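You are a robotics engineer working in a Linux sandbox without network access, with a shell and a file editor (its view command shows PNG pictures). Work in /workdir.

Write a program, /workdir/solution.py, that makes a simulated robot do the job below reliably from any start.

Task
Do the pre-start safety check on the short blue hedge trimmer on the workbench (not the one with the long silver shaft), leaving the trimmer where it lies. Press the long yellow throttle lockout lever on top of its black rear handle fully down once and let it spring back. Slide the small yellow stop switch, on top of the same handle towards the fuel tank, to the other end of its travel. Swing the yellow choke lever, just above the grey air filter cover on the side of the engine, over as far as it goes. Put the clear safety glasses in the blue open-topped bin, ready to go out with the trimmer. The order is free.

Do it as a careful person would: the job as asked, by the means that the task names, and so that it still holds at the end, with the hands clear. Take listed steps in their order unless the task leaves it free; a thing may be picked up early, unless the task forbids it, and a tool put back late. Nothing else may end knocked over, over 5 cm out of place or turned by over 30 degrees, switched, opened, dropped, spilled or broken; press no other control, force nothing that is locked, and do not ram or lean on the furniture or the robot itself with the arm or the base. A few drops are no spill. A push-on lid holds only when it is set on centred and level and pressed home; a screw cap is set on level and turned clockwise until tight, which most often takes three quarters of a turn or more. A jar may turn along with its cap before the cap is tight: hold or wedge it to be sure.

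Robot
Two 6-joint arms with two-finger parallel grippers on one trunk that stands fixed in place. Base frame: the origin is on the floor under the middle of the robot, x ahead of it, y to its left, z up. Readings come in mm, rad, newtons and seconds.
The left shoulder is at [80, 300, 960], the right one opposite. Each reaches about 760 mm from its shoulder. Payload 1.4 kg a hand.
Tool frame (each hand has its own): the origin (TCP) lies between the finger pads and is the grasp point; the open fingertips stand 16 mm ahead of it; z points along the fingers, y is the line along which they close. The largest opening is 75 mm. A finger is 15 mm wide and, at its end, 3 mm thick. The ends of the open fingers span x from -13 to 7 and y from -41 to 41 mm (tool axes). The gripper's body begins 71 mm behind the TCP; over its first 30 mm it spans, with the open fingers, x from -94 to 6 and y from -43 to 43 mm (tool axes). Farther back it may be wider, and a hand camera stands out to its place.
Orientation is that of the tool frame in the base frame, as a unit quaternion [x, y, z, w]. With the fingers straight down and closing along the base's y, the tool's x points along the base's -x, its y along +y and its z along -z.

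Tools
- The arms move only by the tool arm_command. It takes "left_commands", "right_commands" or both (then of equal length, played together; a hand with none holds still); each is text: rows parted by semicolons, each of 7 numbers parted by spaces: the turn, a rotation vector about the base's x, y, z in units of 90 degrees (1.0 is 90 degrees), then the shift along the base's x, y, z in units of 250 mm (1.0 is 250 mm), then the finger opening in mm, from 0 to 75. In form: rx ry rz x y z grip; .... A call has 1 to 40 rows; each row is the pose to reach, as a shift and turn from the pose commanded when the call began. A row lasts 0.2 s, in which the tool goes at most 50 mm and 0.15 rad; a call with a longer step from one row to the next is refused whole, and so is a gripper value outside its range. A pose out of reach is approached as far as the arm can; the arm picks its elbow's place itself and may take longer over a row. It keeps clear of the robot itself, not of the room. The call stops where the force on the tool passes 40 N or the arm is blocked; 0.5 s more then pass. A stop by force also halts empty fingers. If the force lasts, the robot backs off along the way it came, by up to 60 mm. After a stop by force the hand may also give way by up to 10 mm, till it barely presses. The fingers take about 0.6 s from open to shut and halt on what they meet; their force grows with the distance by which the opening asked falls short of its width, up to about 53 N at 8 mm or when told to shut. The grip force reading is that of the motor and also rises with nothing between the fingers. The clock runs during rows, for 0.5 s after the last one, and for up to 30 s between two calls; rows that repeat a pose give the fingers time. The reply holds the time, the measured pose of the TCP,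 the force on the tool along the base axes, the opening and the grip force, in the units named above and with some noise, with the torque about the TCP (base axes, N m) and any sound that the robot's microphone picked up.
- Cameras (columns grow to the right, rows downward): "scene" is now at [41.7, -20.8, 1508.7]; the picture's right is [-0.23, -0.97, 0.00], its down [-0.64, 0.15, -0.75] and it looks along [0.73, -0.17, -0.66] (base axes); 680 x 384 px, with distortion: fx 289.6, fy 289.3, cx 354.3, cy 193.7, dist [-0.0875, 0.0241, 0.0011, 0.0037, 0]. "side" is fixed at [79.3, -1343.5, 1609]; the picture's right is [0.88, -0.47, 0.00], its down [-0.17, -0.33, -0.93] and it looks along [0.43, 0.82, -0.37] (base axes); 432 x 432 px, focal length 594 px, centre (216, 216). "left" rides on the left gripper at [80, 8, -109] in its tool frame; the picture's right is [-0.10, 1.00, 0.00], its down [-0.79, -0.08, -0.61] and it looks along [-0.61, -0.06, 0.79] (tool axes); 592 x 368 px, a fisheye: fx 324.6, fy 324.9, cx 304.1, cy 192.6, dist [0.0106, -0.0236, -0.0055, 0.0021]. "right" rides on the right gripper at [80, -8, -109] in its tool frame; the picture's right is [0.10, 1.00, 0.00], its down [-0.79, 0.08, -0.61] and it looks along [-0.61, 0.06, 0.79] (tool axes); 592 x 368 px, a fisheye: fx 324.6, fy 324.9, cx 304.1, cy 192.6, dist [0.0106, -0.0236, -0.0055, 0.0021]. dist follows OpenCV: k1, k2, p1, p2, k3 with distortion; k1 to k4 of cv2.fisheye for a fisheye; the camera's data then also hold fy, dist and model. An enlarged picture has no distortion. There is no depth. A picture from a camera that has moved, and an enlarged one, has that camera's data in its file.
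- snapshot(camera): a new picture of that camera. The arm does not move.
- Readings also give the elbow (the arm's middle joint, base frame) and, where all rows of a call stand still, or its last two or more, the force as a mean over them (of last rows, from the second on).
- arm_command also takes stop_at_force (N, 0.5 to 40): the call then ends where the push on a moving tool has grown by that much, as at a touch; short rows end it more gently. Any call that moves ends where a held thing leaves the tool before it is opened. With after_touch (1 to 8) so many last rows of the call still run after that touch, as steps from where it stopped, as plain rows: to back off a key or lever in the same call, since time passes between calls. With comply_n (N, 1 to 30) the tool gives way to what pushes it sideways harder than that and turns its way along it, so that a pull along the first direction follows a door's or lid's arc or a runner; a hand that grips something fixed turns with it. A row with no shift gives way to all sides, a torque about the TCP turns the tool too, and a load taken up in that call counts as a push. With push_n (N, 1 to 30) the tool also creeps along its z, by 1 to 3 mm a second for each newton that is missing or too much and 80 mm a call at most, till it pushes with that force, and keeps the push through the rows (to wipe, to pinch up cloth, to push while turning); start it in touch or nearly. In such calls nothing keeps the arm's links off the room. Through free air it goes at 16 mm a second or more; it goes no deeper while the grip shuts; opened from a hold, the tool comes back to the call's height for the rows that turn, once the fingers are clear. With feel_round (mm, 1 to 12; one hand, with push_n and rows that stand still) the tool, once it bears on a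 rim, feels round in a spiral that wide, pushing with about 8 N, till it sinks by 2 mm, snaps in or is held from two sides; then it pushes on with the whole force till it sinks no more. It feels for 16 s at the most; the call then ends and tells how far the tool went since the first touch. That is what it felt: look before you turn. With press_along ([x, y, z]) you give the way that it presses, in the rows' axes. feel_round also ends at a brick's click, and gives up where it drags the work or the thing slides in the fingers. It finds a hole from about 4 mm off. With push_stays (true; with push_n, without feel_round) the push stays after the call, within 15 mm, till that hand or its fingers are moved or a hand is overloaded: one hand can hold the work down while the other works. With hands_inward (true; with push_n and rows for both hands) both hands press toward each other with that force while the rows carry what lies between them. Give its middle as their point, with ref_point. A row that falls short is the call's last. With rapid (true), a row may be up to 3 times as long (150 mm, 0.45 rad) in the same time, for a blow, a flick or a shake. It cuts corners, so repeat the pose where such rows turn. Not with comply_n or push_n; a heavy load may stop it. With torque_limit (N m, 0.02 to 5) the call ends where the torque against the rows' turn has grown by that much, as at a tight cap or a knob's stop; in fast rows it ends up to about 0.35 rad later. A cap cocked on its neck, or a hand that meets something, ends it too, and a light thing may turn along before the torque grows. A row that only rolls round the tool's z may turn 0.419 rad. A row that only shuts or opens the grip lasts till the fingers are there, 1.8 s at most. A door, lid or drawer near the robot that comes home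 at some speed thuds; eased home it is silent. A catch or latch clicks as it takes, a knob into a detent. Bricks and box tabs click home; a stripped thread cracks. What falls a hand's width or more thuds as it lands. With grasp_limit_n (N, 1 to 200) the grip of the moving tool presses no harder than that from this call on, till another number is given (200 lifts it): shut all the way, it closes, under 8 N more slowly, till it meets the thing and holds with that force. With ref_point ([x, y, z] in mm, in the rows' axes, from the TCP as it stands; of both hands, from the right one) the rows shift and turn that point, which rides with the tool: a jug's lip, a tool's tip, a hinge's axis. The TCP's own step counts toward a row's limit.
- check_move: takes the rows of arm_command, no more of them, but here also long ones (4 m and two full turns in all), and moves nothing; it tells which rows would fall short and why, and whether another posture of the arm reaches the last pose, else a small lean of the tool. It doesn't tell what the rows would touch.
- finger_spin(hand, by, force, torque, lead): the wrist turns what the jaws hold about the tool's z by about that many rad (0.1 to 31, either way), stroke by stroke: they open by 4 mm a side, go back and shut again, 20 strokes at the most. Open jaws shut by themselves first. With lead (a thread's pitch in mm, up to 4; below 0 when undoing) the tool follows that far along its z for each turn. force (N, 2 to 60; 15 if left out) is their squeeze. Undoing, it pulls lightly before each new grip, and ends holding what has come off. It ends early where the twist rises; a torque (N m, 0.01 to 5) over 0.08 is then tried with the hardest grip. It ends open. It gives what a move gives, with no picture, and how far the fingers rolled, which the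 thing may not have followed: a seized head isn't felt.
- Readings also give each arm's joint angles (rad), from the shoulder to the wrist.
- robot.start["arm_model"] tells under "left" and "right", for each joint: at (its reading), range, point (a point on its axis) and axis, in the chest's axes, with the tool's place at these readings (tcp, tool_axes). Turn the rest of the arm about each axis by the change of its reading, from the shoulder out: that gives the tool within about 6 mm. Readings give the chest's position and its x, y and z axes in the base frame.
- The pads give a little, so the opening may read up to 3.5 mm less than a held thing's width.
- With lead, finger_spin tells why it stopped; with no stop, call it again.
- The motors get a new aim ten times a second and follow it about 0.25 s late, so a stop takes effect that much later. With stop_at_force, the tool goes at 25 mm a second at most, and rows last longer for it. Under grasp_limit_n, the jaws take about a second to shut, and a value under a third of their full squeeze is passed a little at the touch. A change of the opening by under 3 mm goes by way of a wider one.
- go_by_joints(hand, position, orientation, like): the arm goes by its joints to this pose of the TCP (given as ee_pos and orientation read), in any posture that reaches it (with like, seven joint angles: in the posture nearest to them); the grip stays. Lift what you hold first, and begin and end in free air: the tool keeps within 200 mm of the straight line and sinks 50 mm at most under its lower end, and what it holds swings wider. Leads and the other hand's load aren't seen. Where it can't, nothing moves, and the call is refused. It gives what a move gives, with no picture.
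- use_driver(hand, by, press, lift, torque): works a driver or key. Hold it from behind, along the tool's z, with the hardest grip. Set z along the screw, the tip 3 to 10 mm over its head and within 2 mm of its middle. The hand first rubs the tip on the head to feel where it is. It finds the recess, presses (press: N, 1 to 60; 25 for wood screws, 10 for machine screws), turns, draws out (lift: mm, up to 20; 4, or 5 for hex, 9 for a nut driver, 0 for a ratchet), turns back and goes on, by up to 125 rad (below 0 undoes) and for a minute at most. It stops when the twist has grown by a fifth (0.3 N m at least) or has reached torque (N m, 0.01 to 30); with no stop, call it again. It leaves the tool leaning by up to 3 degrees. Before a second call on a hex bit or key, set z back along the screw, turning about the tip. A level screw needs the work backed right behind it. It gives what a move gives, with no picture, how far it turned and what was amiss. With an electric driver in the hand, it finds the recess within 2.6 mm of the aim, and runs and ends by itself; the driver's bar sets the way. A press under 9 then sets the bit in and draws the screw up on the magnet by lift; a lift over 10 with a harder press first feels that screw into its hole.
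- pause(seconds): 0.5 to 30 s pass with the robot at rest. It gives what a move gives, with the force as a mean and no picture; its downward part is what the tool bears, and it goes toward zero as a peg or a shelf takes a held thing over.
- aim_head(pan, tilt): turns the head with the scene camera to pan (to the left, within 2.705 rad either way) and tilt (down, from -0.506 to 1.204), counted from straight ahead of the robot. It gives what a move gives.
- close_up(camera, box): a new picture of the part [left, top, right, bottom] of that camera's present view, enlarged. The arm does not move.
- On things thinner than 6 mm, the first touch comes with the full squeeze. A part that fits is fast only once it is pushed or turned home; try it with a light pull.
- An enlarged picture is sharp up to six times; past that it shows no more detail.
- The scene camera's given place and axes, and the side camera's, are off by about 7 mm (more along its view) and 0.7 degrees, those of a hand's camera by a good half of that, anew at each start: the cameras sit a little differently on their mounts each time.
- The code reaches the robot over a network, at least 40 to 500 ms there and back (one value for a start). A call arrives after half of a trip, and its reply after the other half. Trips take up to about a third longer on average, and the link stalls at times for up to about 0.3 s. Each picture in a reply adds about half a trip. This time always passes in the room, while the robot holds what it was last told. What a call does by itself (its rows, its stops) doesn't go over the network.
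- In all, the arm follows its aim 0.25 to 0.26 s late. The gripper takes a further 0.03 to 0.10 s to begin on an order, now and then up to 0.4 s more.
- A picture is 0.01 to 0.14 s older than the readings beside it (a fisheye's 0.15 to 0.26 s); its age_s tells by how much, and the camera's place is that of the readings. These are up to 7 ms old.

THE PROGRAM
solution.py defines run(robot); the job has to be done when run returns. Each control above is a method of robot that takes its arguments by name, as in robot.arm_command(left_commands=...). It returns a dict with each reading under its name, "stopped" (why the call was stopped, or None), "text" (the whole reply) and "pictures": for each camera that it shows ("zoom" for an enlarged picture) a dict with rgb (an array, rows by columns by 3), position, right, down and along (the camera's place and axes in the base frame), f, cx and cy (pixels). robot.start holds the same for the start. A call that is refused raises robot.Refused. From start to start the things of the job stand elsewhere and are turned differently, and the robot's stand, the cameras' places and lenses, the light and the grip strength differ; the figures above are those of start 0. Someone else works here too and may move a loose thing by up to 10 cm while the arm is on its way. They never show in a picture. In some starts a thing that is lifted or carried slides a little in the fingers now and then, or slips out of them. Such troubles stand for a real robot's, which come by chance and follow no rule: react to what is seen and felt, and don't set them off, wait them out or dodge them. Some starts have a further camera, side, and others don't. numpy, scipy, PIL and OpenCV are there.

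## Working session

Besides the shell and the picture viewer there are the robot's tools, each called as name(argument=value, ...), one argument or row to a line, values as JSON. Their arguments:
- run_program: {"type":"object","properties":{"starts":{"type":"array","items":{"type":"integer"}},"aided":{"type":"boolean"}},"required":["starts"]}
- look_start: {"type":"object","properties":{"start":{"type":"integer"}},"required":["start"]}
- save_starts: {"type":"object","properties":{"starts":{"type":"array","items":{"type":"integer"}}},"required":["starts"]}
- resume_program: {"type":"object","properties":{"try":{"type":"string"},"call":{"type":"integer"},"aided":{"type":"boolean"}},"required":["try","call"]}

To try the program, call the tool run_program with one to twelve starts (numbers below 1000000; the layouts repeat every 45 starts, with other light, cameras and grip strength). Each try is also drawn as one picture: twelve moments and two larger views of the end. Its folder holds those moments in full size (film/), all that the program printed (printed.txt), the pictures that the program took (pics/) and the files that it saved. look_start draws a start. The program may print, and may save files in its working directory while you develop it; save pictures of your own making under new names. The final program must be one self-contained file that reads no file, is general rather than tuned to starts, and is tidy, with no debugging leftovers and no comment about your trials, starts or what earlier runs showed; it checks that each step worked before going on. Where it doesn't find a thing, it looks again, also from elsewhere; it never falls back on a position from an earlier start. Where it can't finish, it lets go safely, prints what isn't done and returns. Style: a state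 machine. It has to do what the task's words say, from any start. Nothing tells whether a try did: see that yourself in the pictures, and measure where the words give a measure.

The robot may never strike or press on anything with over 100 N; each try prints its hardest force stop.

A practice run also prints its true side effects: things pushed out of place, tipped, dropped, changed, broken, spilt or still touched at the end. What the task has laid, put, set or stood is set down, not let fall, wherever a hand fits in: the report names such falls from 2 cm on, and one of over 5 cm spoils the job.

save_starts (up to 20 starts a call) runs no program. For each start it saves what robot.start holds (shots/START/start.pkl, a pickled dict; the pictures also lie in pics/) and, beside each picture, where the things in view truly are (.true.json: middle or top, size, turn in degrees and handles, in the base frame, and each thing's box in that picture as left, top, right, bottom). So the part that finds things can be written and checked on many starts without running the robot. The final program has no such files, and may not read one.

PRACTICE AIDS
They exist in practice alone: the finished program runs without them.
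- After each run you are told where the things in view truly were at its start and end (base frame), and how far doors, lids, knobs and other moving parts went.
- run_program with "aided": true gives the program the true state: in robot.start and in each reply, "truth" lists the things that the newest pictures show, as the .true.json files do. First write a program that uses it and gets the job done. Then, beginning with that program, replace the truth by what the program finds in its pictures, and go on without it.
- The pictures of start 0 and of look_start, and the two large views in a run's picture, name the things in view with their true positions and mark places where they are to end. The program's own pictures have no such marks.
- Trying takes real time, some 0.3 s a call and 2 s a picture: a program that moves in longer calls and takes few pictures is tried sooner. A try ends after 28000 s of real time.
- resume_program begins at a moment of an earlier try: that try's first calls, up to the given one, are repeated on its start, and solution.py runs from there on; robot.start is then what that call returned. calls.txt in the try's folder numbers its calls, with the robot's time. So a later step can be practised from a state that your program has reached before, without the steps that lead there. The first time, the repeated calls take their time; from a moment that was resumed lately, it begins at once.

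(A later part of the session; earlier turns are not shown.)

```bash
cd /workdir/dev/src; cat 38_plan.py 25_things.py
```

```text
# ---------------------------------------------------------------- planning the glasses' way
#
# A "room" is a list of (pose, boxes) to keep clear of. A "load" is the glasses' pose in the tool frame.

GROUND = vec([-2000, 2000, -2000, 2000, -500, 0])
BENCH = Pose(np.eye(3), BENCH_Z * UP), GROUND
EMPTY_GAP = 1.2
STAND_OFF = 70                  # how far back the hand first looks at the glasses
LIFTS = (12, 30, 55, 90, 130)   # the heights at which the way into the bin is checked for room
HOVERS = (195, 145, 95, 45)     # and those at which the hand stops on it to look
SLANTS = np.vstack([grid_of((0, -10, 10, -20, 20, -30, 30, -38, 38), [0]),    # how far the fingers may lean and twist
                    grid_of((0, -15, 15), (-25, 25))])                        # off the lens that they are to grip
GRIPS = {    # for each of the RESTS: where along the lens to grip, how far down the fingers, and how wide they open
    0: ((0, 16, 30, 41, 48), -6, 26), 180: ((28, 36, 44), -6, 26), 90: ((44, 50), 8, 64), -90: ((28, 36, 44), -4, 64)}


def clearance(room, centres, radii):
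    gaps = [(box_distance(place.local(centres), boxes) - radii).min(-1) for place, boxes in room]
    return np.nan_to_num(np.min(gaps, 0), nan=-100)


def shortfall(value, needed, liked):
    """A cost that is mild below what is liked and steep below what is needed."""
    return 0.6 * np.maximum(liked - value, 0) + 20 * np.maximum(needed - value, 0)


def rated_hands(edge, level, dip, depth, gap, between, outside):
    """The hand's poses, each at all SLANTS, that have these edges `depth` down the fingers, and their costs: the
    fingers should have room from the points that are to lie between them and from those that are to stay outside."""
    axes = level @ turn("z", SLANTS[:, 1]) @ turn("x", SLANTS[:, 0]) @ turn("y", 90 + dip)
    hands = Pose(axes, edge + 10 * axes[:, :1, :, 2] - axes @ vec((depth - 9) / 3, 0, depth + 10))
    between = hands.local(between)
    room = np.maximum(outside_fingers(between, gap), gap / 2 - np.abs(between[..., 1])).min(-1) - 2
    room = np.minimum(room, outside_fingers(hands.local(outside), gap).min(-1, initial=np.inf) - 3)
    return hands, 3 * shortfall(room, 3, 9) + 0.015 * norm(SLANTS) ** 2


@functools.cache
def grips(rest):
    """Ways to grip the glasses from above: across the upper edge of a standing lens, or by both edges of a lying one.

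    Returns the hand's poses in their frame and the costs. The fingers should not tip the glasses far back as they
    shut, which would prise the temples open on the bench."""
    places, depth, gap = GRIPS[rest]
    x, flip, dip = grid_of(np.unique(np.outer(places, [-1, 1])), (0, 180), range(30, 109, 6)).T[..., None]
    brow, standing = BROW[np.abs(BROW[:, 0] - x).argmin(1), None], rest % 180 == 0
    edge = brow[..., :3] + UP * ((lens_foot(x) - brow[..., 2]) * abs(rest) / 180)[..., None]
    level = turn("z", standing * bearing(brow[..., 3:])) @ turn("x", -rest) @ turn("z", flip)
    parts = (LENS, BEHIND_LENS) if standing else (np.vstack([LENS, BEHIND_LENS]), np.zeros((0, 3)))
    hands, costs = rated_hands(edge, level, dip, depth, gap, *parts)
    tipped = -elevation((hands @ hands[:, :1].inverse()).R[..., 1]) * (rest == 0)
    return hands, costs + 0.05 * np.abs(x) + 3 * np.maximum(tipped - 10, 0)


@functools.cache
def pinches():
    """As grips, for pinching the folded temples of upright glasses together where they cross."""
    flip, dip = grid_of((0, 180), range(30, 109, 6)).T[..., None]
    return rated_hands(TEMPLES_CROSS, turn("z", flip), dip, *GRIPS[0][1:], BEHIND_LENS, LENS)


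def held_off(hands, distance, up=UP):
    """The poses drawn back along the fingers and somewhat upwards, within the plane between them."""
    return hands.shifted(distance * apply(hands.R, unit(unit(up @ hands.R * [1, 0, 1]) - 1.5 * UP)))


def bench_edge(view, trimmer):
    """A frame on the bench's front edge, with x inwards: the innermost long line at which the light drops."""
    offset, yaw = grid_of(range(-420, -110, 4), span(20, 1)).T
    frames = Pose(turn("z", trimmer.yaw + yaw), trimmer(np.outer(offset, [1, 0, 0])))
    inner, outer = (view.project(frames(grid_of([x], range(-700, 300, 16), [0]))) for x in (6, -6))
    shade = np.log(view.rgb[..., 0] + 10)
    drop = (np.clip(sample(shade, inner) - sample(shade, outer), -0.3, 0.3) * view.shows(outer)).mean(1)
    note("edge", offset[np.flatnonzero(drop >= 0.85 * drop.max())[-1]], drop.max().round(2))  #DEV
    return frames[np.flatnonzero(drop >= 0.85 * drop.max())[-1]]


def free_spots(edge, room, glasses):
    """Other poses for the glasses on the bench, safely away from its edge and clear of the things on it."""
    inwards, along, yaw = grid_of(range(50, 230, 15), span(420, 30), range(0, 360, 15)).T
    middle, turns = glasses(GLASSES_MIDDLE) * [1, 1, 0] + BENCH_Z * UP, turn("z", yaw)
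    places = edge(np.c_[inwards, edge.local(middle)[1] + along, 0 * along])
    spots = Pose(turns @ glasses.R, places + turns @ (glasses.p - middle))
    points = spots(GLASSES[::2])
    return spots[(edge.local(points)[..., 0].min(1) > 10) & (clearance(room[1:], points, 0) > 30)]


def way_out(arm, room, edge, hand, load, margin):
    """The level shift that draws the gripped glasses out from under or beside things, till `margin` clear of them."""
    shifts = grid_of(span(2.4 * margin, 6), span(2.4 * margin, 6), [0])
    hands = hand.shifted(shifts)
    way = [arm.raised(hands, height) for height in LIFTS]
    load_gap = np.min([clearance(room[1:], pose(load(GLASSES)), 0) for pose in way], 0)
    hand_gap = np.min([clearance(room[1:], *arm.spheres(pose, 0)) for pose in way], 0)
    inwards = edge.local(hands(load(GLASSES_MIDDLE)))[:, 0]
    costs = (norm(shifts) + 3 * np.maximum(margin - load_gap, 0) + 2 * np.maximum(30 - inwards, 0)
             + shortfall(hand_gap, 5, 12) + shortfall(arm.ease(hands), 3, 9))
    note("way out", shifts[costs.argmin()], load_gap[len(shifts) // 2].round(), load_gap[costs.argmin()].round(), hand_gap[costs.argmin()].round(), inwards[costs.argmin()].round())  #DEV
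    return shifts[costs.argmin()]


class Transfer:
    """A plan to take the glasses to the bin, with the first of the arms.

    `grip` is the hand's pose in the glasses' frame and `release` that in the bin's frame. If the lens is hemmed in,
    the plan is only for `sliding` them into the open by the temples. If no grip at their present place suits the bin,
    `stage` is the hand's pose for setting them down at a handier one. Both may fall to either arm.
    Poses of the hand like those that were `tried` before are avoided."""

    def __init__(self, arms, room, glasses, bin_pose, spots, tried):
        self.arm, self.room, self.bin_pose, self.tried = arms[0], room, bin_pose, tried
        self.rng = np.random.default_rng(len(tried))
        self.rest = min(RESTS, key=lambda rest: norm(turn("x", rest)[2] - glasses.R[2]))
        self.gap, self.stage = GRIPS[self.rest][2], None
        picking, pinching = (np.array([self.grip_costs(arm, glasses, *table) for arm in arms])
                             for table in (grips(self.rest), pinches()))
        self.sliding = self.rest == 0 and pinching.min() + 50 < min(picking.min(), 300)
        note("pinch", self.sliding, round(min(picking.min(), 1e4)), round(min(pinching.min(), 1e4)))  #DEV
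        if self.sliding:
            mover, *chosen = np.unravel_index(pinching.argmin(), pinching.shape)
            self.arm, self.grip = arms[mover], pinches()[0][tuple(chosen)]
            self.load = self.grip.inverse()
            note("slide", self.arm.side, SLANTS[chosen[1]], chosen[0], self.arm.posture_at(glasses @ self.grip).round())  #DEV
        else:
            self.choose_grip(arms, spots, picking)

    def choose_grip(self, arms, spots, picking):
        """Chooses among the grips on the lens, given their costs for each arm."""
        self.starts = self.hands_in_bin()
        hands, little_slanted = grips(self.rest)[0], [table[:, :5] for table in grips(self.rest)]
        mover, (cost, chosen, self.release) = 0, self.best_release(picking[0].min(1))
        note("direct", round(min(cost, 1e4)), len(spots.p))  #DEV
        spots = spots[norm(spots.p - self.arm.base) < 640]
        if cost > 65 and len(spots.p):
            spots = spots[self.rng.permutation(len(spots.p))[:300]]
            setting = np.array([[self.grip_costs(arm, spot, *little_slanted) for spot in spots] for arm in arms])
            moving = picking.min(2)[:, None] + setting.min(3)    # by arm, spot and grip
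            regripping = moving.min((0, 2))[:, None] + setting[0].min(2)
            staged, second, _ = self.best_release(regripping.min(0))
            note("staged", round(min(staged, 1e4)))  #DEV
            if staged < cost - 5:
                cost, spot = staged, regripping[:, second].argmin()
                mover, chosen = np.unravel_index(moving[:, spot].argmin(), moving[:, spot].shape)
                self.arm, self.stage = arms[mover], spots[spot] @ hands[chosen, setting[mover, spot, chosen].argmin()]
                note("stage", self.arm.side, spots[spot](GLASSES_MIDDLE).round(), round(spots[spot].yaw), self.arm.posture_at(self.stage).round())  #DEV
        if cost > 600:
            raise Trouble("there is no way to take the glasses to the bin")
        self.grip, self.load = hands[chosen, picking[mover, chosen].argmin()], hands[chosen, 0].inverse()
        self.release_cost = cost - picking[mover, chosen].min()
        note("plan", self.rest, round(cost), round(picking[mover, chosen].min()), describe(self.arm, self.room, None, self.bin_pose, self.grip, self.load, self.release or self.grip))  #DEV

    def grip_costs(self, arm, glasses, hands, costs):
        """Adds to the costs of grips how tight it is to come there and to lift, and how poorly the glasses are seen."""
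        costs = np.where((costs < 50) & (arm.ease(glasses @ hands) > 0), costs, np.inf)
        near = np.isfinite(costs)
        if not near.any():
            return costs
        poses = glasses @ hands[near]
        way = [held_off(poses, distance) for distance in (0, 30, STAND_OFF)] + [arm.raised(poses, h) for h in (25, 55)]
        gap = np.min([clearance(self.room, *arm.spheres(pose, self.gap)) for pose in way], 0)
        eyes, lines = way[1](HAND_CAMERA), glasses(GLASSES_LINES)
        seen = arm.can_see(way[1].local(lines))
        for place, boxes in self.room:
            seen &= ~behind_boxes(place.local(eyes)[:, None], place.local(lines), boxes)
        costs[near] += (shortfall(gap, 5, 12) + shortfall(np.min([arm.ease(pose) for pose in way], 0), 3, 9)
                        + shortfall(arm.posture_at(poses)[:, 2], 38, 56) + shortfall(30 * seen.mean(1), 15, 27)
                        + shortfall(eyes[:, 2] - BENCH_Z, 40, 90)
                        + sum(40 * (norm(poses(HAND_CAMERA) - pose(HAND_CAMERA)) < 45) for pose in self.tried))
        return costs

    def hand_cost(self, hands):
        """How tight it is for the arm to come down to these poses in the bin; only at the end may it come close.

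        The fingers should be side by side there, or the glasses would stay lying on the lower one."""
        arm, poses = self.arm, self.bin_pose @ hands
        gaps = [clearance(self.room, *arm.spheres(arm.raised(poses, h), self.gap)) for h in (0, *LIFTS)]
        return (shortfall(gaps[0], 1, 3) + shortfall(np.min(gaps[1:], 0), 8, 16) + shortfall(arm.ease(poses), 5, 8)
                + shortfall(-np.abs(elevation(poses.R[..., 1])), -24, -10))

    def load_cost(self, hands, load):
        """Rates hands at these poses in the bin: the glasses should keep clear of the walls and lie as flat as can be.
        The more they stand on end, the longer before that pose they must touch the floor, so that they do not fall."""
        points = hands(load(GLASSES))
        low = points[..., 2].min(-1) - BIN_FLOOR
        propped = np.maximum(hands(load(GLASSES_MIDDLE))[..., 2] - GLASSES_MIDDLE[2] - BIN_FLOOR - low, 0)
        late = low + np.interp(propped, [8, 30], [-2, 12])
        fall = np.maximum(propped + np.maximum(low, 0) - 10, 0) * ramp(low, -12, 3)
        inside = (vec(70, 110) - np.abs(points[..., :2]).max(-2)).min(-1)
        return (0.6 * propped + 3 * fall + shortfall(late, -2, 0) + np.maximum(late, 0) + shortfall(inside, 5, 12)
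                + 0.5 * shortfall(elevation(hands.R @ load.R @ turn("x", self.rest)[2]), 5, 40))

    def hands_in_bin(self, count=80000):
        """A random choice of the poses that the hand can take in or just over the bin, and their costs."""
        arm, bin_pose = self.arm, self.bin_pose
        axes = turn("z", bearing(bin_pose.p - arm.base) - bin_pose.yaw)
        for axis, low, high in (("y", 90, 195), ("x", -55, 55), ("z", -110, 110)):
            axes = axes @ turn(axis, self.rng.uniform(low, high, count))
        hands = at_tip(axes, self.rng.uniform([-62, -110, 12], [62, 105, 135], (count, 3)))
        hands = hands[(arm.ease(bin_pose @ hands) > 4) & (np.abs(elevation(hands.R[..., 1])) < 26)][:9000]
        hands = hands[clearance(self.room, *arm.spheres(bin_pose @ hands, self.gap)) > 1][:2500]
        return hands, self.hand_cost(hands)

    def improved(self, hand, load, freedom=1.0):
        """Nudges the hand's pose in the bin towards the gentlest release; returns its cost and the pose."""
        for size in np.geomspace(freedom, 0.1, 12):
            noise = np.vstack([np.zeros(6), self.rng.normal(size=(120, 6)) * size])
            turns = Rotation.from_rotvec(0.15 * noise[:, :3]).as_matrix()
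            tries = at_tip(turns @ hand.R, hand(TIP) + 12 * noise[:, 3:])
            lifted = [self.arm.raised(self.bin_pose @ tries, height)(load(GLASSES)) for height in LIFTS]
            walls = np.min([clearance([(self.bin_pose, BIN_WALLS)], points, 2) for points in lifted], 0)
            costs = self.hand_cost(tries) + self.load_cost(tries, load) + shortfall(walls, 4, 14)
            hand = tries[costs.argmin()]
        return costs.min(), hand

    def best_release(self, grip_costs):
        """Chooses a grip together with a release; returns their cost, the grip's number and the release."""
        (hands, tightness), loads = self.starts, grips(self.rest)[0][:, 0].inverse()
        rough = {grip: tightness + self.load_cost(hands, loads[grip]) for grip in np.flatnonzero(grip_costs < 200)}
        plans = [(np.inf, 0, None)]
        for grip in sorted(rough, key=lambda grip: grip_costs[grip] + rough[grip].min())[:10] if len(tightness) else ():
            cost, release = self.improved(hands[rough[grip].argmin()], loads[grip])
            plans.append((grip_costs[grip] + cost, grip, release))
        return min(plans, key=lambda plan: plan[0])

    def adapt(self, room, bin_pose, freedom):
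        """Adapts the release to where the bin has been seen and to how the glasses sit in the fingers."""
        self.room, self.bin_pose = room, bin_pose
        cost, self.release = self.improved(self.release, self.load, freedom)
        note("replan", round(cost), describe(self.arm, room, None, bin_pose, self.load.inverse(), self.load, self.release))  #DEV
        if cost > 500:
            raise Trouble("the glasses cannot be set down gently in the bin")

    def renew(self, room, bin_pose):
        """Finds a release for the present grip after the bin has been moved."""
        self.room, self.bin_pose = room, bin_pose
        hands, tightness = self.hands_in_bin()
        starts = [self.release, *hands[np.argsort(tightness + self.load_cost(hands, self.load))[:3]]]
        cost, self.release = min((self.improved(hand, self.load) for hand in starts), key=lambda plan: plan[0])
        note("renew", round(cost), round(self.release_cost), describe(self.arm, room, None, bin_pose, self.load.inverse(), self.load, self.release))  #DEV
        if cost > max(self.release_cost + 15, 45):
            raise Trouble("the grip does not suit the bin at its new place")

    def over_bin(self, height):
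        return self.arm.raised(self.bin_pose @ self.release, height)


# ---------------------------------------------------------------- the glasses
#
# Their frame: origin on the bench under the middle of the folded glasses, x along them, y towards
# the temples.

def curve(count, *knots):
    """Points along a smooth curve through the knots, each followed by its tangent."""
    spline, along = CubicSpline(np.linspace(0, 1, len(knots)), knots), np.linspace(0.02, 0.98, count)
    return np.c_[spline(along), unit(spline(along, 1))]


def mirrored(*knots):
    return np.vstack([vec(*knots[:0:-1]) * [-1, 1, 1], knots])


def lens_foot(x):
    return np.interp(np.abs(x), [0, 15, 35, 55, 68], [20, 2, 0, 6, 20])


BROW = curve(27, *mirrored([0, -18.9, 41.8], [26.6, -16.1, 41.9], [49, -5.4, 42], [68, 11.9, 42.1]))
NOSE = curve(7, *mirrored([0, -16.4, 26.1], [5.4, -16.2, 23.1], [10, -15.9, 13.3], [12.1, -15.5, 7]))
TEMPLES = np.vstack([curve(8, [-66, 28.7, 34.1], [-22, 30.6, 33.4]), curve(7, [62, 21.9, 33.9], [22, 23.2, 33.1])])
TEMPLE_ENDS = np.vstack([curve(12, [-19, 30.7, 33], [2, 30.8, 29.5], [24, 31.3, 20], [41, 32.2, 6.1]),
                         curve(12, [19, 23.2, 33], [-2, 24.5, 29.5], [-24, 25.7, 20.3], [-41, 25.8, 6.8])])
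WHITE_PARTS = np.vstack([BROW, NOSE, TEMPLES])
GLASSES_LINES = np.vstack([WHITE_PARTS, TEMPLE_ENDS])[:, :3]
LENS_FOOT = np.c_[BROW[::2, :2], lens_foot(BROW[::2, 0])]
LENS = np.vstack([BROW[:, :3], LENS_FOOT])
TEMPLES_CROSS = vec(0, 27.5, 35)
HINGES = vec([-72, -67.3, 7, 19.5, 23, 41], [67.3, 72, 7, 19.5, 23, 41])
BEHIND_LENS = np.vstack([TEMPLES[:, :3], TEMPLE_ENDS[:, :3], grid_of([-70, 70], [13, 19], [24, 32, 39]),
                         [[68, 22, 34], [-70, 28, 34]]])
GLASSES = np.vstack([BROW[::2, :3], LENS_FOOT, BEHIND_LENS[::2]])
GLASSES_MIDDLE = vec(0, 3, 25)
RESTS = (0, 90, -90, 180)    # turns about their length: upright, on the lens, on the temples, upside down


def resting(rest, place):
    """The pose in which the glasses lie on the bench that way, with their middle over the place."""
    axes = turn("x", rest)
    return Pose(axes, [*(place - axes @ GLASSES_MIDDLE)[:2], BENCH_Z - (GLASSES @ axes[2]).min()])


def ridges(view, scale):
    """How much each pixel looks like a thin white line and like a thin black one."""
    disc = cv2.getStructuringElement(cv2.MORPH_ELLIPSE, (2 * int(5 * scale + 1) + 1,) * 2)
    white = cv2.morphologyEx(np.log(view.rgb.min(-1) + 10), cv2.MORPH_TOPHAT, disc)
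    black = cv2.morphologyEx(np.log(view.rgb.max(-1) + 10), cv2.MORPH_BLACKHAT, disc)
    return 8 * blur(white, scale), 3 * blur(black, 1.3 * scale)


def glasses_marks(images, softness):
    white, black = (blur(cv2.dilate(ramp(image, 1, 3.5), np.ones((int(2 * softness) | 1,) * 2)), softness / 2)
                    for image in images)
    white, black = (image - blur(image, 5 * softness) for image in (white, black))
    return [(white, BROW[1::3, :3]), (white, TEMPLES[::2, :3]), (black, TEMPLE_ENDS[1::2, :3])]


def glasses_features(view, pose):
    """The white lines, black lines and hinge outlines that should show: points, and directions across them."""
    features = [(parts[:, :3], across(view, pose, parts[:, :3], parts[:, 3:])) for parts in (WHITE_PARTS, TEMPLE_ENDS)]
    for hinge in HINGES:
        corners = grid_of(*hinge.reshape(3, 2))
        if view.pixels_per_mm(pose(corners[0])) > 1.8:
            features.append(outline(view, pose, corners, 3))
    eye = pose.local(view.eye)
    showing = [~behind_boxes(eye, points + 7 * unit(eye - points), HINGES) for points, _ in features]
    return [(points[shown], normals[shown]) for (points, normals), shown in zip(features, showing)]


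def fit_glasses(view, images, pose, pivot, slack):
    """As refine, for the glasses; returns the pose and the share of their features that is seen."""
    ratings = [functools.partial(sample, image) for image in images] + [view.white_edges] * 2

    def cues(view, pose, reach):
        return np.vstack([line_cues(view, pose, *feature, rating, reach, weight=1)
                          for feature, rating in zip(glasses_features(view, pose), ratings)])

    pose, agreeing = refine(view, pose, cues, (7, 4, 2.5, 2), pivot, slack)
    return pose, share_seen(view, pose, np.vstack([points for points, _ in glasses_features(view, pose)]), agreeing, 45)


# ---------------------------------------------------------------- the bin
#
# Its frame: origin on the bench under its middle, y away from its low end.

def bin_edges(x, front, back, top, low, corner):
    """Points along the bin's outer edges: place, tangent and the radius of the rounding there."""
    a, b, c = x - corner, front + corner, back - corner
    edges = [([-a, y, z], [a, y, z], 0) for y, height in ((back, top), (front, low)) for z in (0, height)]
    for side in (-1, 1):
        edges += [([side * x, b, z], [side * x, c, z], 0) for z in (0, top)]
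        edges += [([side * a, y, 0], [side * a, y, top], corner) for y in (b, c)]
    return vec(*[[*point, *unit(np.subtract(end, start)), radius] for start, end, radius in edges
                 for point in np.linspace(start, end, 12)[1:-1]])


BIN_EDGES = bin_edges(73.6, -117, 117, 123.8, 64.5, 6)
BIN_FLOOR = 3.0
BIN_WALLS = vec([-74, -70, -117, 117, 0, 124], [70, 74, -117, 117, 0, 124], [-74, 74, 113, 117, 0, 124],
                [-74, 74, -117, -113, 0, 65], [-74, -63, -117, -113, 0, 124], [63, 74, -117, -113, 0, 124],
                [-74, 74, 106, 117, 98, 118])
BIN_BOXES = np.vstack([BIN_WALLS, [-74, 74, -117, 117, 0, BIN_FLOOR]])
BIN_BLOCK = vec([-75, 75, -118, 118, 0, 125])
BIN_LABEL = vec([-53, 53, -119, -117, 29, 54])
BIN_MIDDLE = vec(0, 0, 62)
BIN_INSIDE = grid_of(span(50, 25), span(90, 30), [25])


def bin_overlap(view, middle, radius):
    """A function that rates poses of the bin by how well it would cover the blue seen round `middle`."""
    points = grid_of(span(radius, 10), span(radius, 10), [0]) @ view.facing(middle)
    points = middle + points[(norm(points) < radius) & view.shows(view.project(middle + points))]
    blue, cool = (sample(image(view.rgb), view.project(points)) for image in (blueness, coolness))

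    def rate(pose):
        eye, ends = pose.local(view.eye), pose.local(view.eye + 4 * (points - view.eye))
        label = behind_boxes(eye, ends, BIN_LABEL) & (eye[1] < BIN_LABEL[0, 2])
        covered = behind_boxes(eye, ends, BIN_BOXES) & ~label
        return blue[covered].sum() / (blue.sum() + (1 - cool[covered]).sum() + 1)
    return rate


def bin_outline(view, pose):
    """The points of the bin's edges that show against the room, and their outward directions there."""
    eye, (points, tangents, radii) = pose.local(view.eye), np.split(BIN_EDGES, [3, 6], 1)
    aside = unit(np.cross(tangents, points - eye))
    left, right = (behind_boxes(eye, eye + 4 * (points + side * aside * (radii + 6) - eye), BIN_BOXES)
                   for side in (-1, 1))
    outward = aside * np.where(left, 1, -1)[:, None]
    return (points + outward * radii)[left != right], outward[left != right]


def bin_cues(view, pose, reach):
    points, outward = bin_outline(view, pose)
    normals = unit(view.project(pose(points + outward)) - view.project(pose(points)))
    return line_cues(view, pose, points, normals, view.bin_edges, reach, weight=1)
```

```bash
cd /workdir/dev/src; cat 30_arm.py 90_dev.py
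```

```text
# ---------------------------------------------------------------- arms
#
# A posture is six joint angles in degrees: swing, shoulder, elbow, wrist pitch, wrist yaw, roll.

LIMITS = vec([-145, 145], [-60, 115], [24, 172], [-85, 85], [-85, 85], [-115, 115])
SHOULDER, UPPER_ARM, FOREARM, WRIST_LINK = vec(20, 0, 0), vec(0, 0, 264), vec(-60, 0, 245), vec(0, 0, 74)
WRIST = vec(-44, 0, -166.3)    # where the last two joints meet, in the tool frame
TIP = vec(6, 0, 16)            # the lower corner of the shut fingertips, in the tool frame
HAND_CAMERA = vec(80, 0, -109)
PLAY = vec(0.13, 0.4, 0.32, 0.32, 0.24, 0.2)    # how far each joint trails its aim through friction
FOLDED, TUCKED, RAISED = (-17, 83, 79, 0, 0), (-38, 142, 0, 0, 0), (-17, 83, -5, 0, 0)


def at_tip(axes, tip):
    return Pose(axes, tip - axes @ TIP)


def hand_spheres(gap):
    """The hand as spheres [x, y, z, radius] in the tool frame."""
    finger = [(13, [1], 3), (0, [3, -9], 3), (-15, [1, -12, -24], 5),
              (-35, [-4, -25, -45], 10), (-58, [-8, -35, -60, -80], 15)]
    spheres = [[x, side * (gap / 2 + half), z, half]
               for z, xs, half in finger for x in xs for side in (-1, 1)]
    spheres += [[x, y, -86, 20] for x in (-78, -44, -10) for y in (-32, 0, 32)]
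    spheres += [[-44, 0, z, 36] for z in (-120, -145, -166)]
    spheres += [[80, 0, -112, 26], [45, 0, -118, 14], [15, 0, -118, 14]]
    return np.array(spheres, float)


def outside_fingers(points, gap):
    """How far points in the tool frame lie outside the wedge that two fingers and their gap make up."""
    x, y, back = points[..., 0], np.abs(points[..., 1]), TIP[2] - points[..., 2]
    edge = np.interp(back, [0, 16, 31, 51, 74], [-5, -13, -29, -55, -95])
    return np.max([-back, x - 7, (edge - x) / 1.25, y - gap / 2 - 2.5 - back / 4], 0)


def between(a, b, share):
    return Pose(rotation(rotvec_of(b.R @ a.R.T) * share) @ a.R, a.p + (b.p - a.p) * share)


def rows_needed(a, b, step, twist=0.115):
    return max(norm(b.p - a.p) / step, norm(rotvec_of(b.R @ a.R.T)) / min(twist, step / 150))


def rows_through(start, goals, *limits):
    """Poses on the straight way through the goals, no farther apart than the limits allow."""
    poses = []
    for a, b in zip([start, *goals], goals):
        count = max(1, int(np.ceil(rows_needed(a, b, *limits))))
        poses += [between(a, b, (i + 1) / count) for i in range(count)]
    return poses


class Arm:
    """One arm with its gripper and camera; poses are given as the readings give them."""

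    def __init__(self, robot, side):
        self.robot, self.side = robot, side
        outward = 1 if side == "left" else -1
        self.base = robot.start["chest position"] + vec(60, 300 * outward, 0)
        self.rests = [(70 * outward, *FOLDED), (-30 * outward, *TUCKED), (105 * outward, *FOLDED)]
        self.camera_shift = self.view = None
        self.lead = np.zeros(6)
        self.read(robot.start)
        self.grip = float(np.clip(self.gap, 0, 75))
        self.aim, self.trail = self.pose, []    # the pose as commanded, and earlier ones to go back by
        self.first_view = self.pose, View(robot.start["pictures"][side])
        mask_hand(self.first_view[1], self.pose, 20)

    def forward(self, q):
        """The tool's pose in this posture, and the places of the elbow and the two wrist joints."""
        q = np.moveaxis(q, -1, 0)
        plane = turn("z", q[0])
        pitches = plane @ turn("y", np.cumsum(q[1:4], 0))
        links = [axes @ link for axes, link in zip(pitches, (UPPER_ARM, FOREARM, WRIST_LINK))]
        joints = self.base + plane @ SHOULDER + np.cumsum(links, 0)
        axes = pitches[-1] @ turn("x", q[4]) @ turn("z", q[5])
        return Pose(axes, joints[-1] - axes @ WRIST), joints

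    def posture_at(self, pose):
        """The posture that puts the tool there, whatever the joints' limits; NaN if much too far."""
        wrist = pose(WRIST) - self.base
        back = turn("z", -bearing(wrist))
        axes = back @ pose.R
        pitch = (bearing(axes[..., ::-2, 2]) + 60) % 360 - 60
        yaw, roll = -np.degrees(np.arcsin(np.clip(axes[..., 1, 2], -1, 1))), bearing(axes[..., 1, 1::-1])
        end = apply(back, wrist) - SHOULDER - turn("y", pitch) @ WRIST_LINK
        a, b, c = norm(UPPER_ARM), norm(FOREARM), norm(end)
        cosine = (c * c - a * a - b * b) / (2 * a * b)
        bend = np.arccos(np.where(cosine < 1.1, np.clip(cosine, -1, 1), np.nan))
        shoulder = bearing(end[..., ::-2]) - np.degrees(np.arctan2(b * np.sin(bend), a + b * np.cos(bend)))
        elbow = np.degrees(bend) - bearing(FOREARM[::-2])
        return np.stack([bearing(wrist), shoulder, elbow, pitch - shoulder - elbow, yaw, roll], -1)

    def ease(self, pose):
        """How many degrees the tightest joint has to spare there; below zero if out of reach."""
        q = self.posture_at(pose)
        return np.nan_to_num(np.minimum(q - LIMITS[:, 0], LIMITS[:, 1] - q).min(-1), nan=-90)

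    def raised(self, pose, height):
        """The pose after the shoulder alone has lifted the fingertips by about `height` mm."""
        angle = np.degrees(height / norm((pose(TIP) - self.base)[..., :2]))
        return self.forward(self.posture_at(pose) - angle[..., None] * np.eye(6)[1])[0]

    def pointing_at(self, point):
        """The pose that brings the fingertips nearest to the point by the wrist alone."""
        q, wrist = self.posture_at(self.pose), np.eye(6)[3:5]
        slope = np.stack([self.forward(q + e)[0](TIP) - self.pose(TIP) for e in wrist], 1)
        return self.forward(q + np.linalg.lstsq(slope, point - self.pose(TIP), rcond=None)[0] @ wrist)[0]

    def spheres(self, pose, gap):
        """The hand and forearm as centres in the base frame and radii."""
        hand = hand_spheres(gap)
        elbow, end, wrist = self.forward(self.posture_at(pose))[1]
        forearm = np.stack([*np.linspace(wrist, end, 3), *np.linspace(end, elbow, 6)[1:]], -2)
        return np.concatenate([pose(hand[:, :3]), forearm], -2), np.r_[hand[:, 3], np.full(8, 38)]

    def can_see(self, points):
        """Which points in the tool frame the hand's camera shows, past the nearly shut fingers."""
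        pose, view = self.first_view
        return view.shows(view.project(pose(points)))

    def read(self, reply):
        own = {key[len(self.side) + 1:]: value for key, value in reply.items()
               if key.startswith(self.side + "_")}
        self.pose = Pose(Rotation.from_quat(own["orientation"]).as_matrix(), own["ee_pos"])
        self.force = np.array(own["wrist_force"], float)  #DEV
        self.gap = own["finger_gap"]

    def lead_on(self, poses):
        """The poses with each joint led a little in the way that it turns, to make up for friction, and drawn
        in where the arm would be all but stretched."""
        aims, first, q = [], self.lead, self.posture_at(self.pose)
        for pose in poses:
            q, before = self.posture_at(pose), q
            q = q + max(0, 29 - q[2]) * vec(0, -0.49, 1, -0.51, 0, 0)
            if np.isfinite(q - before).all():
                play = PLAY + vec(0, 0.6, 0, 0, 0, 0) * max(0, np.sin(np.radians(q[1])))
                self.lead = np.clip(self.lead + 3 * (q - before), -play, play)
                pose = self.forward(q + self.lead - first)[0]
            aims.append(pose)
        return aims

    def play(self, poses, grip=None, **options):
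        """Runs the poses as rows."""
        self.grip = self.grip if grip is None else grip
        origin, poses = self.pose, rows_through(self.pose, self.lead_on(poses), 49, 0.145)
        for first in range(0, len(poses), 40):
            part = poses[first:first + 40]
            rows = [np.r_[rotvec_of(pose.R @ origin.R.T) / (np.pi / 2), (pose.p - origin.p) / 250,
                          self.grip] for pose in part]
            text = "; ".join(" ".join(f"{value:.5f}" for value in row) for row in rows)
            reply = self.robot.arm_command(**{self.side + "_commands": text}, **options)
            self.read(reply)
            self.reply = reply  #DEV
            if "out of reach" in reply["text"] or reply["stopped"]: note("  !!", reply["stopped"], [l for l in reply["text"].split("\n") if "out of reach" in l])  #DEV
            if "sound" in reply["text"].lower(): note("  ~~", [l for l in reply["text"].split("\n") if "sound" in l.lower()])  #DEV
            c = getattr(self, "cmd", origin); self.cmd = self.pose if reply["stopped"] else Pose(part[-1].R @ origin.R.T @ c.R, c.p + part[-1].p - origin.p)  #DEV
            with open("cmd.txt", "a") as f: print(self.side, *self.cmd.p, *rotvec_of(self.cmd.R), *self.pose.p, *rotvec_of(self.pose.R), *self.lead, *self.base, *reply[self.side + "_joint angles"], bool(reply["stopped"]), file=f)  #DEV
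            if reply["stopped"]:
                self.aim = self.pose
                kind = Slip if "left the tool" in reply["stopped"] else Trouble
                raise kind(f"the {self.side} arm was stopped: {reply['stopped']}")
            self.aim = Pose(part[-1].R @ origin.R.T @ self.aim.R, self.aim.p + part[-1].p - origin.p)
            origin = part[-1]

    def move(self, *goals, step=35, hold=0, **options):
        """Straight through the goals, at most `step` mm a row."""
        if not all(np.isfinite(goal.p).all() for goal in goals):
            raise Trouble(f"the place is out of the {self.side} arm's reach")
        self.play(rows_through(self.pose, goals + goals[-1:] * hold, step), **options)

    def set_fingers(self, grip, force=200):
        try:
            self.move(self.pose, grip=grip, hold=3, grasp_limit_n=force)
        except Slip:    # a control that gives way between the fingers can end the squeeze early
            self.move(self.pose, grip=grip, hold=3, grasp_limit_n=force)

    def mark(self):
        """Notes this pose as a step on the way out of a tight place."""
        if not self.trail:
            self.aim = self.pose
        self.trail.append(self.aim)

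    def steer(self, *goals, step=12):
        """As move, after a mark: any push that has built up since then is taken off on the way."""
        self.pose = self.aim
        self.move(*goals, step=step)

    def retrace(self):
        """Goes back through the noted poses."""
        if self.trail:
            way, self.trail = self.trail[::-1], []
            self.steer(*way)

    def path(self, *postures):
        """The tool's poses on the way through the postures, evenly by the joints."""
        q = [self.posture_at(self.pose)]
        for goal in np.array(postures, float):
            coarse = self.forward(np.linspace(q[-1], goal, 9))[0]
            count = 8 * max(rows_needed(coarse[i], coarse[i + 1], 38) for i in range(8))
            q += list(np.linspace(q[-1], goal, int(np.ceil(count - 1e-3)) + 1)[1:])
        return self.forward(np.array(q[1:] or q))[0]

    def mask(self, view):
        """Marks blind what the hand and the forearm may hide in another camera's picture."""
        centres, radii = self.spheres(self.pose, self.gap)
        for pixel, size in zip(view.project(centres), (radii + 22) * view.pixels_per_mm(centres)):
            cv2.circle(view.blind, pixel.astype(int).tolist(), int(size), 1, -1)

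    def look(self):
        self.view = self.view_from(self.robot.snapshot(camera=self.side), self.side)
        return self.view

    def zoom(self, point, width):
        """An enlarged part of the last view, about `width` mm wide, round the point."""
        return self.view_from(self.robot.close_up(camera=self.side, box=self.view.box_round(point, width)), "zoom")

    def view_from(self, reply, name):
        """A picture from the hand's camera, with the part that the hand covers marked blind."""
        LAST["truth"] = reply.get("truth", [])  #DEV
        view = View(reply["pictures"][name])
        view.eye = view.eye + self.pose.R @ self.camera_shift
        mask_hand(view, self.pose, self.gap)
        return view


def mask_hand(view, tool, gap):
    finger = vec([7, 0, 16], [-5, 0, 16], [7, 3, 16], [7, 11, -15], [7, 0, -50], [7, 30, -50],
                 [-75, 0, -50], [-75, 30, -50])
    parts = [(finger + [0, gap / 2, 0]) * [1, side, 1] for side in (-1, 1)]
    parts.append(box_corners([-44, 0, -80], [50, 24 + gap / 2, 10]))
    for corners in parts:
        hull = cv2.convexHull(view.project(tool(corners)).round().astype(np.int32))
        cv2.fillConvexPoly(view.blind, hull, 1)
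        cv2.polylines(view.blind, [hull], True, 1, 8)


def camera_shift(view, tool, gap):
    """How far the hand's camera sits off its given place, judged by the two open fingertips."""
    shade, rows, sides = np.log(view.rgb[..., 1] + 10), [], []
    size = int(9 * view.pixels_per_mm(tool.p))
    for side in (-1, 1):
        underside = (vec([6, 0, 16], [6, 2, 16], [7, 10, -20], [7, 0, -20]) + [0, gap / 2, 0]) * [1, side, 1]
        corners = view.project(tool(underside))
        apex = corners[:2].mean(0)
        pattern = np.full((2 * size + 1, 2 * size + 1), 255, np.uint8)
        cv2.fillConvexPoly(pattern, (16 * (corners - apex + size)).astype(np.int32), 0, cv2.LINE_AA, 4)
        around = span(2.2 * size, 1)
        patch = cv2.getRectSubPix(shade, (len(around), len(around)), apex.tolist())
        scores = cv2.matchTemplate(patch, pattern.astype(np.float32), cv2.TM_CCOEFF_NORMED)
        peak = peak_of(scores)
        if peak is None or scores.max() < 0.6:
            return None
        ray = view.rays(apex + peak - (len(scores) - 1) / 2)[0] @ tool.R
        rows.append(np.eye(3) - np.outer(ray, ray))
        sides.append(rows[-1] @ (underside[:2].mean(0) - tool.local(view.eye)))
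    return np.linalg.lstsq(np.vstack(rows), np.concatenate(sides), rcond=None)[0]


class Head:
    def __init__(self, robot):
        self.robot = robot
        self.view = View(robot.start["pictures"]["scene"])

    def face(self, point):
        """Turns to the point and returns the whole view."""
        direction = unit(point - self.view.eye)
        self.robot.aim_head(pan=float(np.radians(bearing(direction))), tilt=min(1.2, float(np.arcsin(-direction[2]))))
        self.view = View(self.robot.snapshot(camera="scene")["pictures"]["scene"])
        return self.view

    def zoom(self, point, width):
        """An enlarged picture, about `width` mm wide, round the point."""
        if not self.view.shows(self.view.project(point), self.view.size[1] / 4):
            self.face(point)
        reply = self.robot.close_up(camera="scene", box=self.view.box_round(point, width))
        LAST["truth"] = reply.get("truth", [])  #DEV
        return View(reply["pictures"]["zoom"])
import pickle  #DEV
LOG = []; LAST = {}; ARM = [None]  #DEV
def note(*a):  #DEV
    if __name__ == "sol": print(*a)  #DEV
    else:  #DEV
        with open("notes.txt", "a") as f: print(*a, file=f)  #DEV
def TRUE():  #DEV
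    return {t["name"].split()[-2]: t.get("now") for t in LAST.get("truth", []) if t["name"].split()[-2] in ("lockout", "stop", "choke", "throttle")}  #DEV
def describe(arm, room, G, B, hand, load, rel):  #DEV
    pts = rel(load(GLASSES)); lean = np.degrees(norm(rotvec_of((hand @ load).R)))  #DEV
    return f"x={hand.p[0]:.0f} dip={np.degrees(np.arccos(abs(load.R[2, 0]))):.0f} fwd={load(GLASSES_MIDDLE)[0]:.0f} lean={lean:.0f} back={-elevation((hand @ load).R[:, 1]):.0f} q={G and arm.posture_at(G @ hand).round().astype(int).tolist()} -> fall={rel(load(GLASSES_MIDDLE))[2] - 28:.0f} low={pts[:, 2].min() - 3:.0f} tilt={np.degrees(np.arccos((rel @ load).R[2, 2])):.0f} roll={elevation(rel.R[:, 1]):.0f} clear={clearance(room, *arm.spheres(B @ rel, 26)):.0f} q={np.nan_to_num(arm.posture_at(B @ rel)).round().astype(int).tolist()}"  #DEV
def log(thing, view, pose, text, found, **more):  #DEV
    arm = ARM[0] if view.fisheye else None; extra = ""  #DEV
    if arm and thing.pose is not None:  #DEV
        d = thing.pose.inverse() @ pose; tip = pose.local(arm.pose(TIP))  #DEV
        extra = f"j={norm(d(tip) - tip):.0f}/{np.degrees(norm(rotvec_of(d.R))):.0f} tip={tip.round().astype(int)} gap={arm.gap:.0f}"  #DEV
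    else: extra = f"{pose.p.round().astype(int)} {pose.yaw:.0f}"  #DEV
    note(f" L{len(LOG)} {thing.name[0]} {text}{'' if found else ' LOST'} {extra}", *(TRUE().values() if thing.name == 'trimmer' else ()))  #DEV
    LOG.append(dict(name=thing.name, view={k: (cv2.imencode('.png', v.astype(np.uint8))[1] if k in ('rgb', 'blind') else v) for k, v in view.__dict__.items() if 'edges' not in k}, pose=(pose.R, pose.p), prior=thing.pose and (thing.pose.R, thing.pose.p), tool=arm and (arm.pose.R, arm.pose.p), gap=arm and arm.gap, states=dict(getattr(thing, 'states', {})), truth=LAST.get("truth"), found=found, **more))  #DEV
    if __name__ != "sol":  #DEV
        with open(f"log{(len(LOG) - 1) // 40}.pkl", "ab") as f: pickle.dump(LOG[-1], f)  #DEV
    LOG[-1] = None  #DEV
def GLASSES_TRUE(): return [(t["centre"], t.get("yaw"), t.get("tilt"), t.get("foot_top_z")) for t in LAST["truth"] if t["name"] in ("safety glasses", "parts bin")]  #DEV
```

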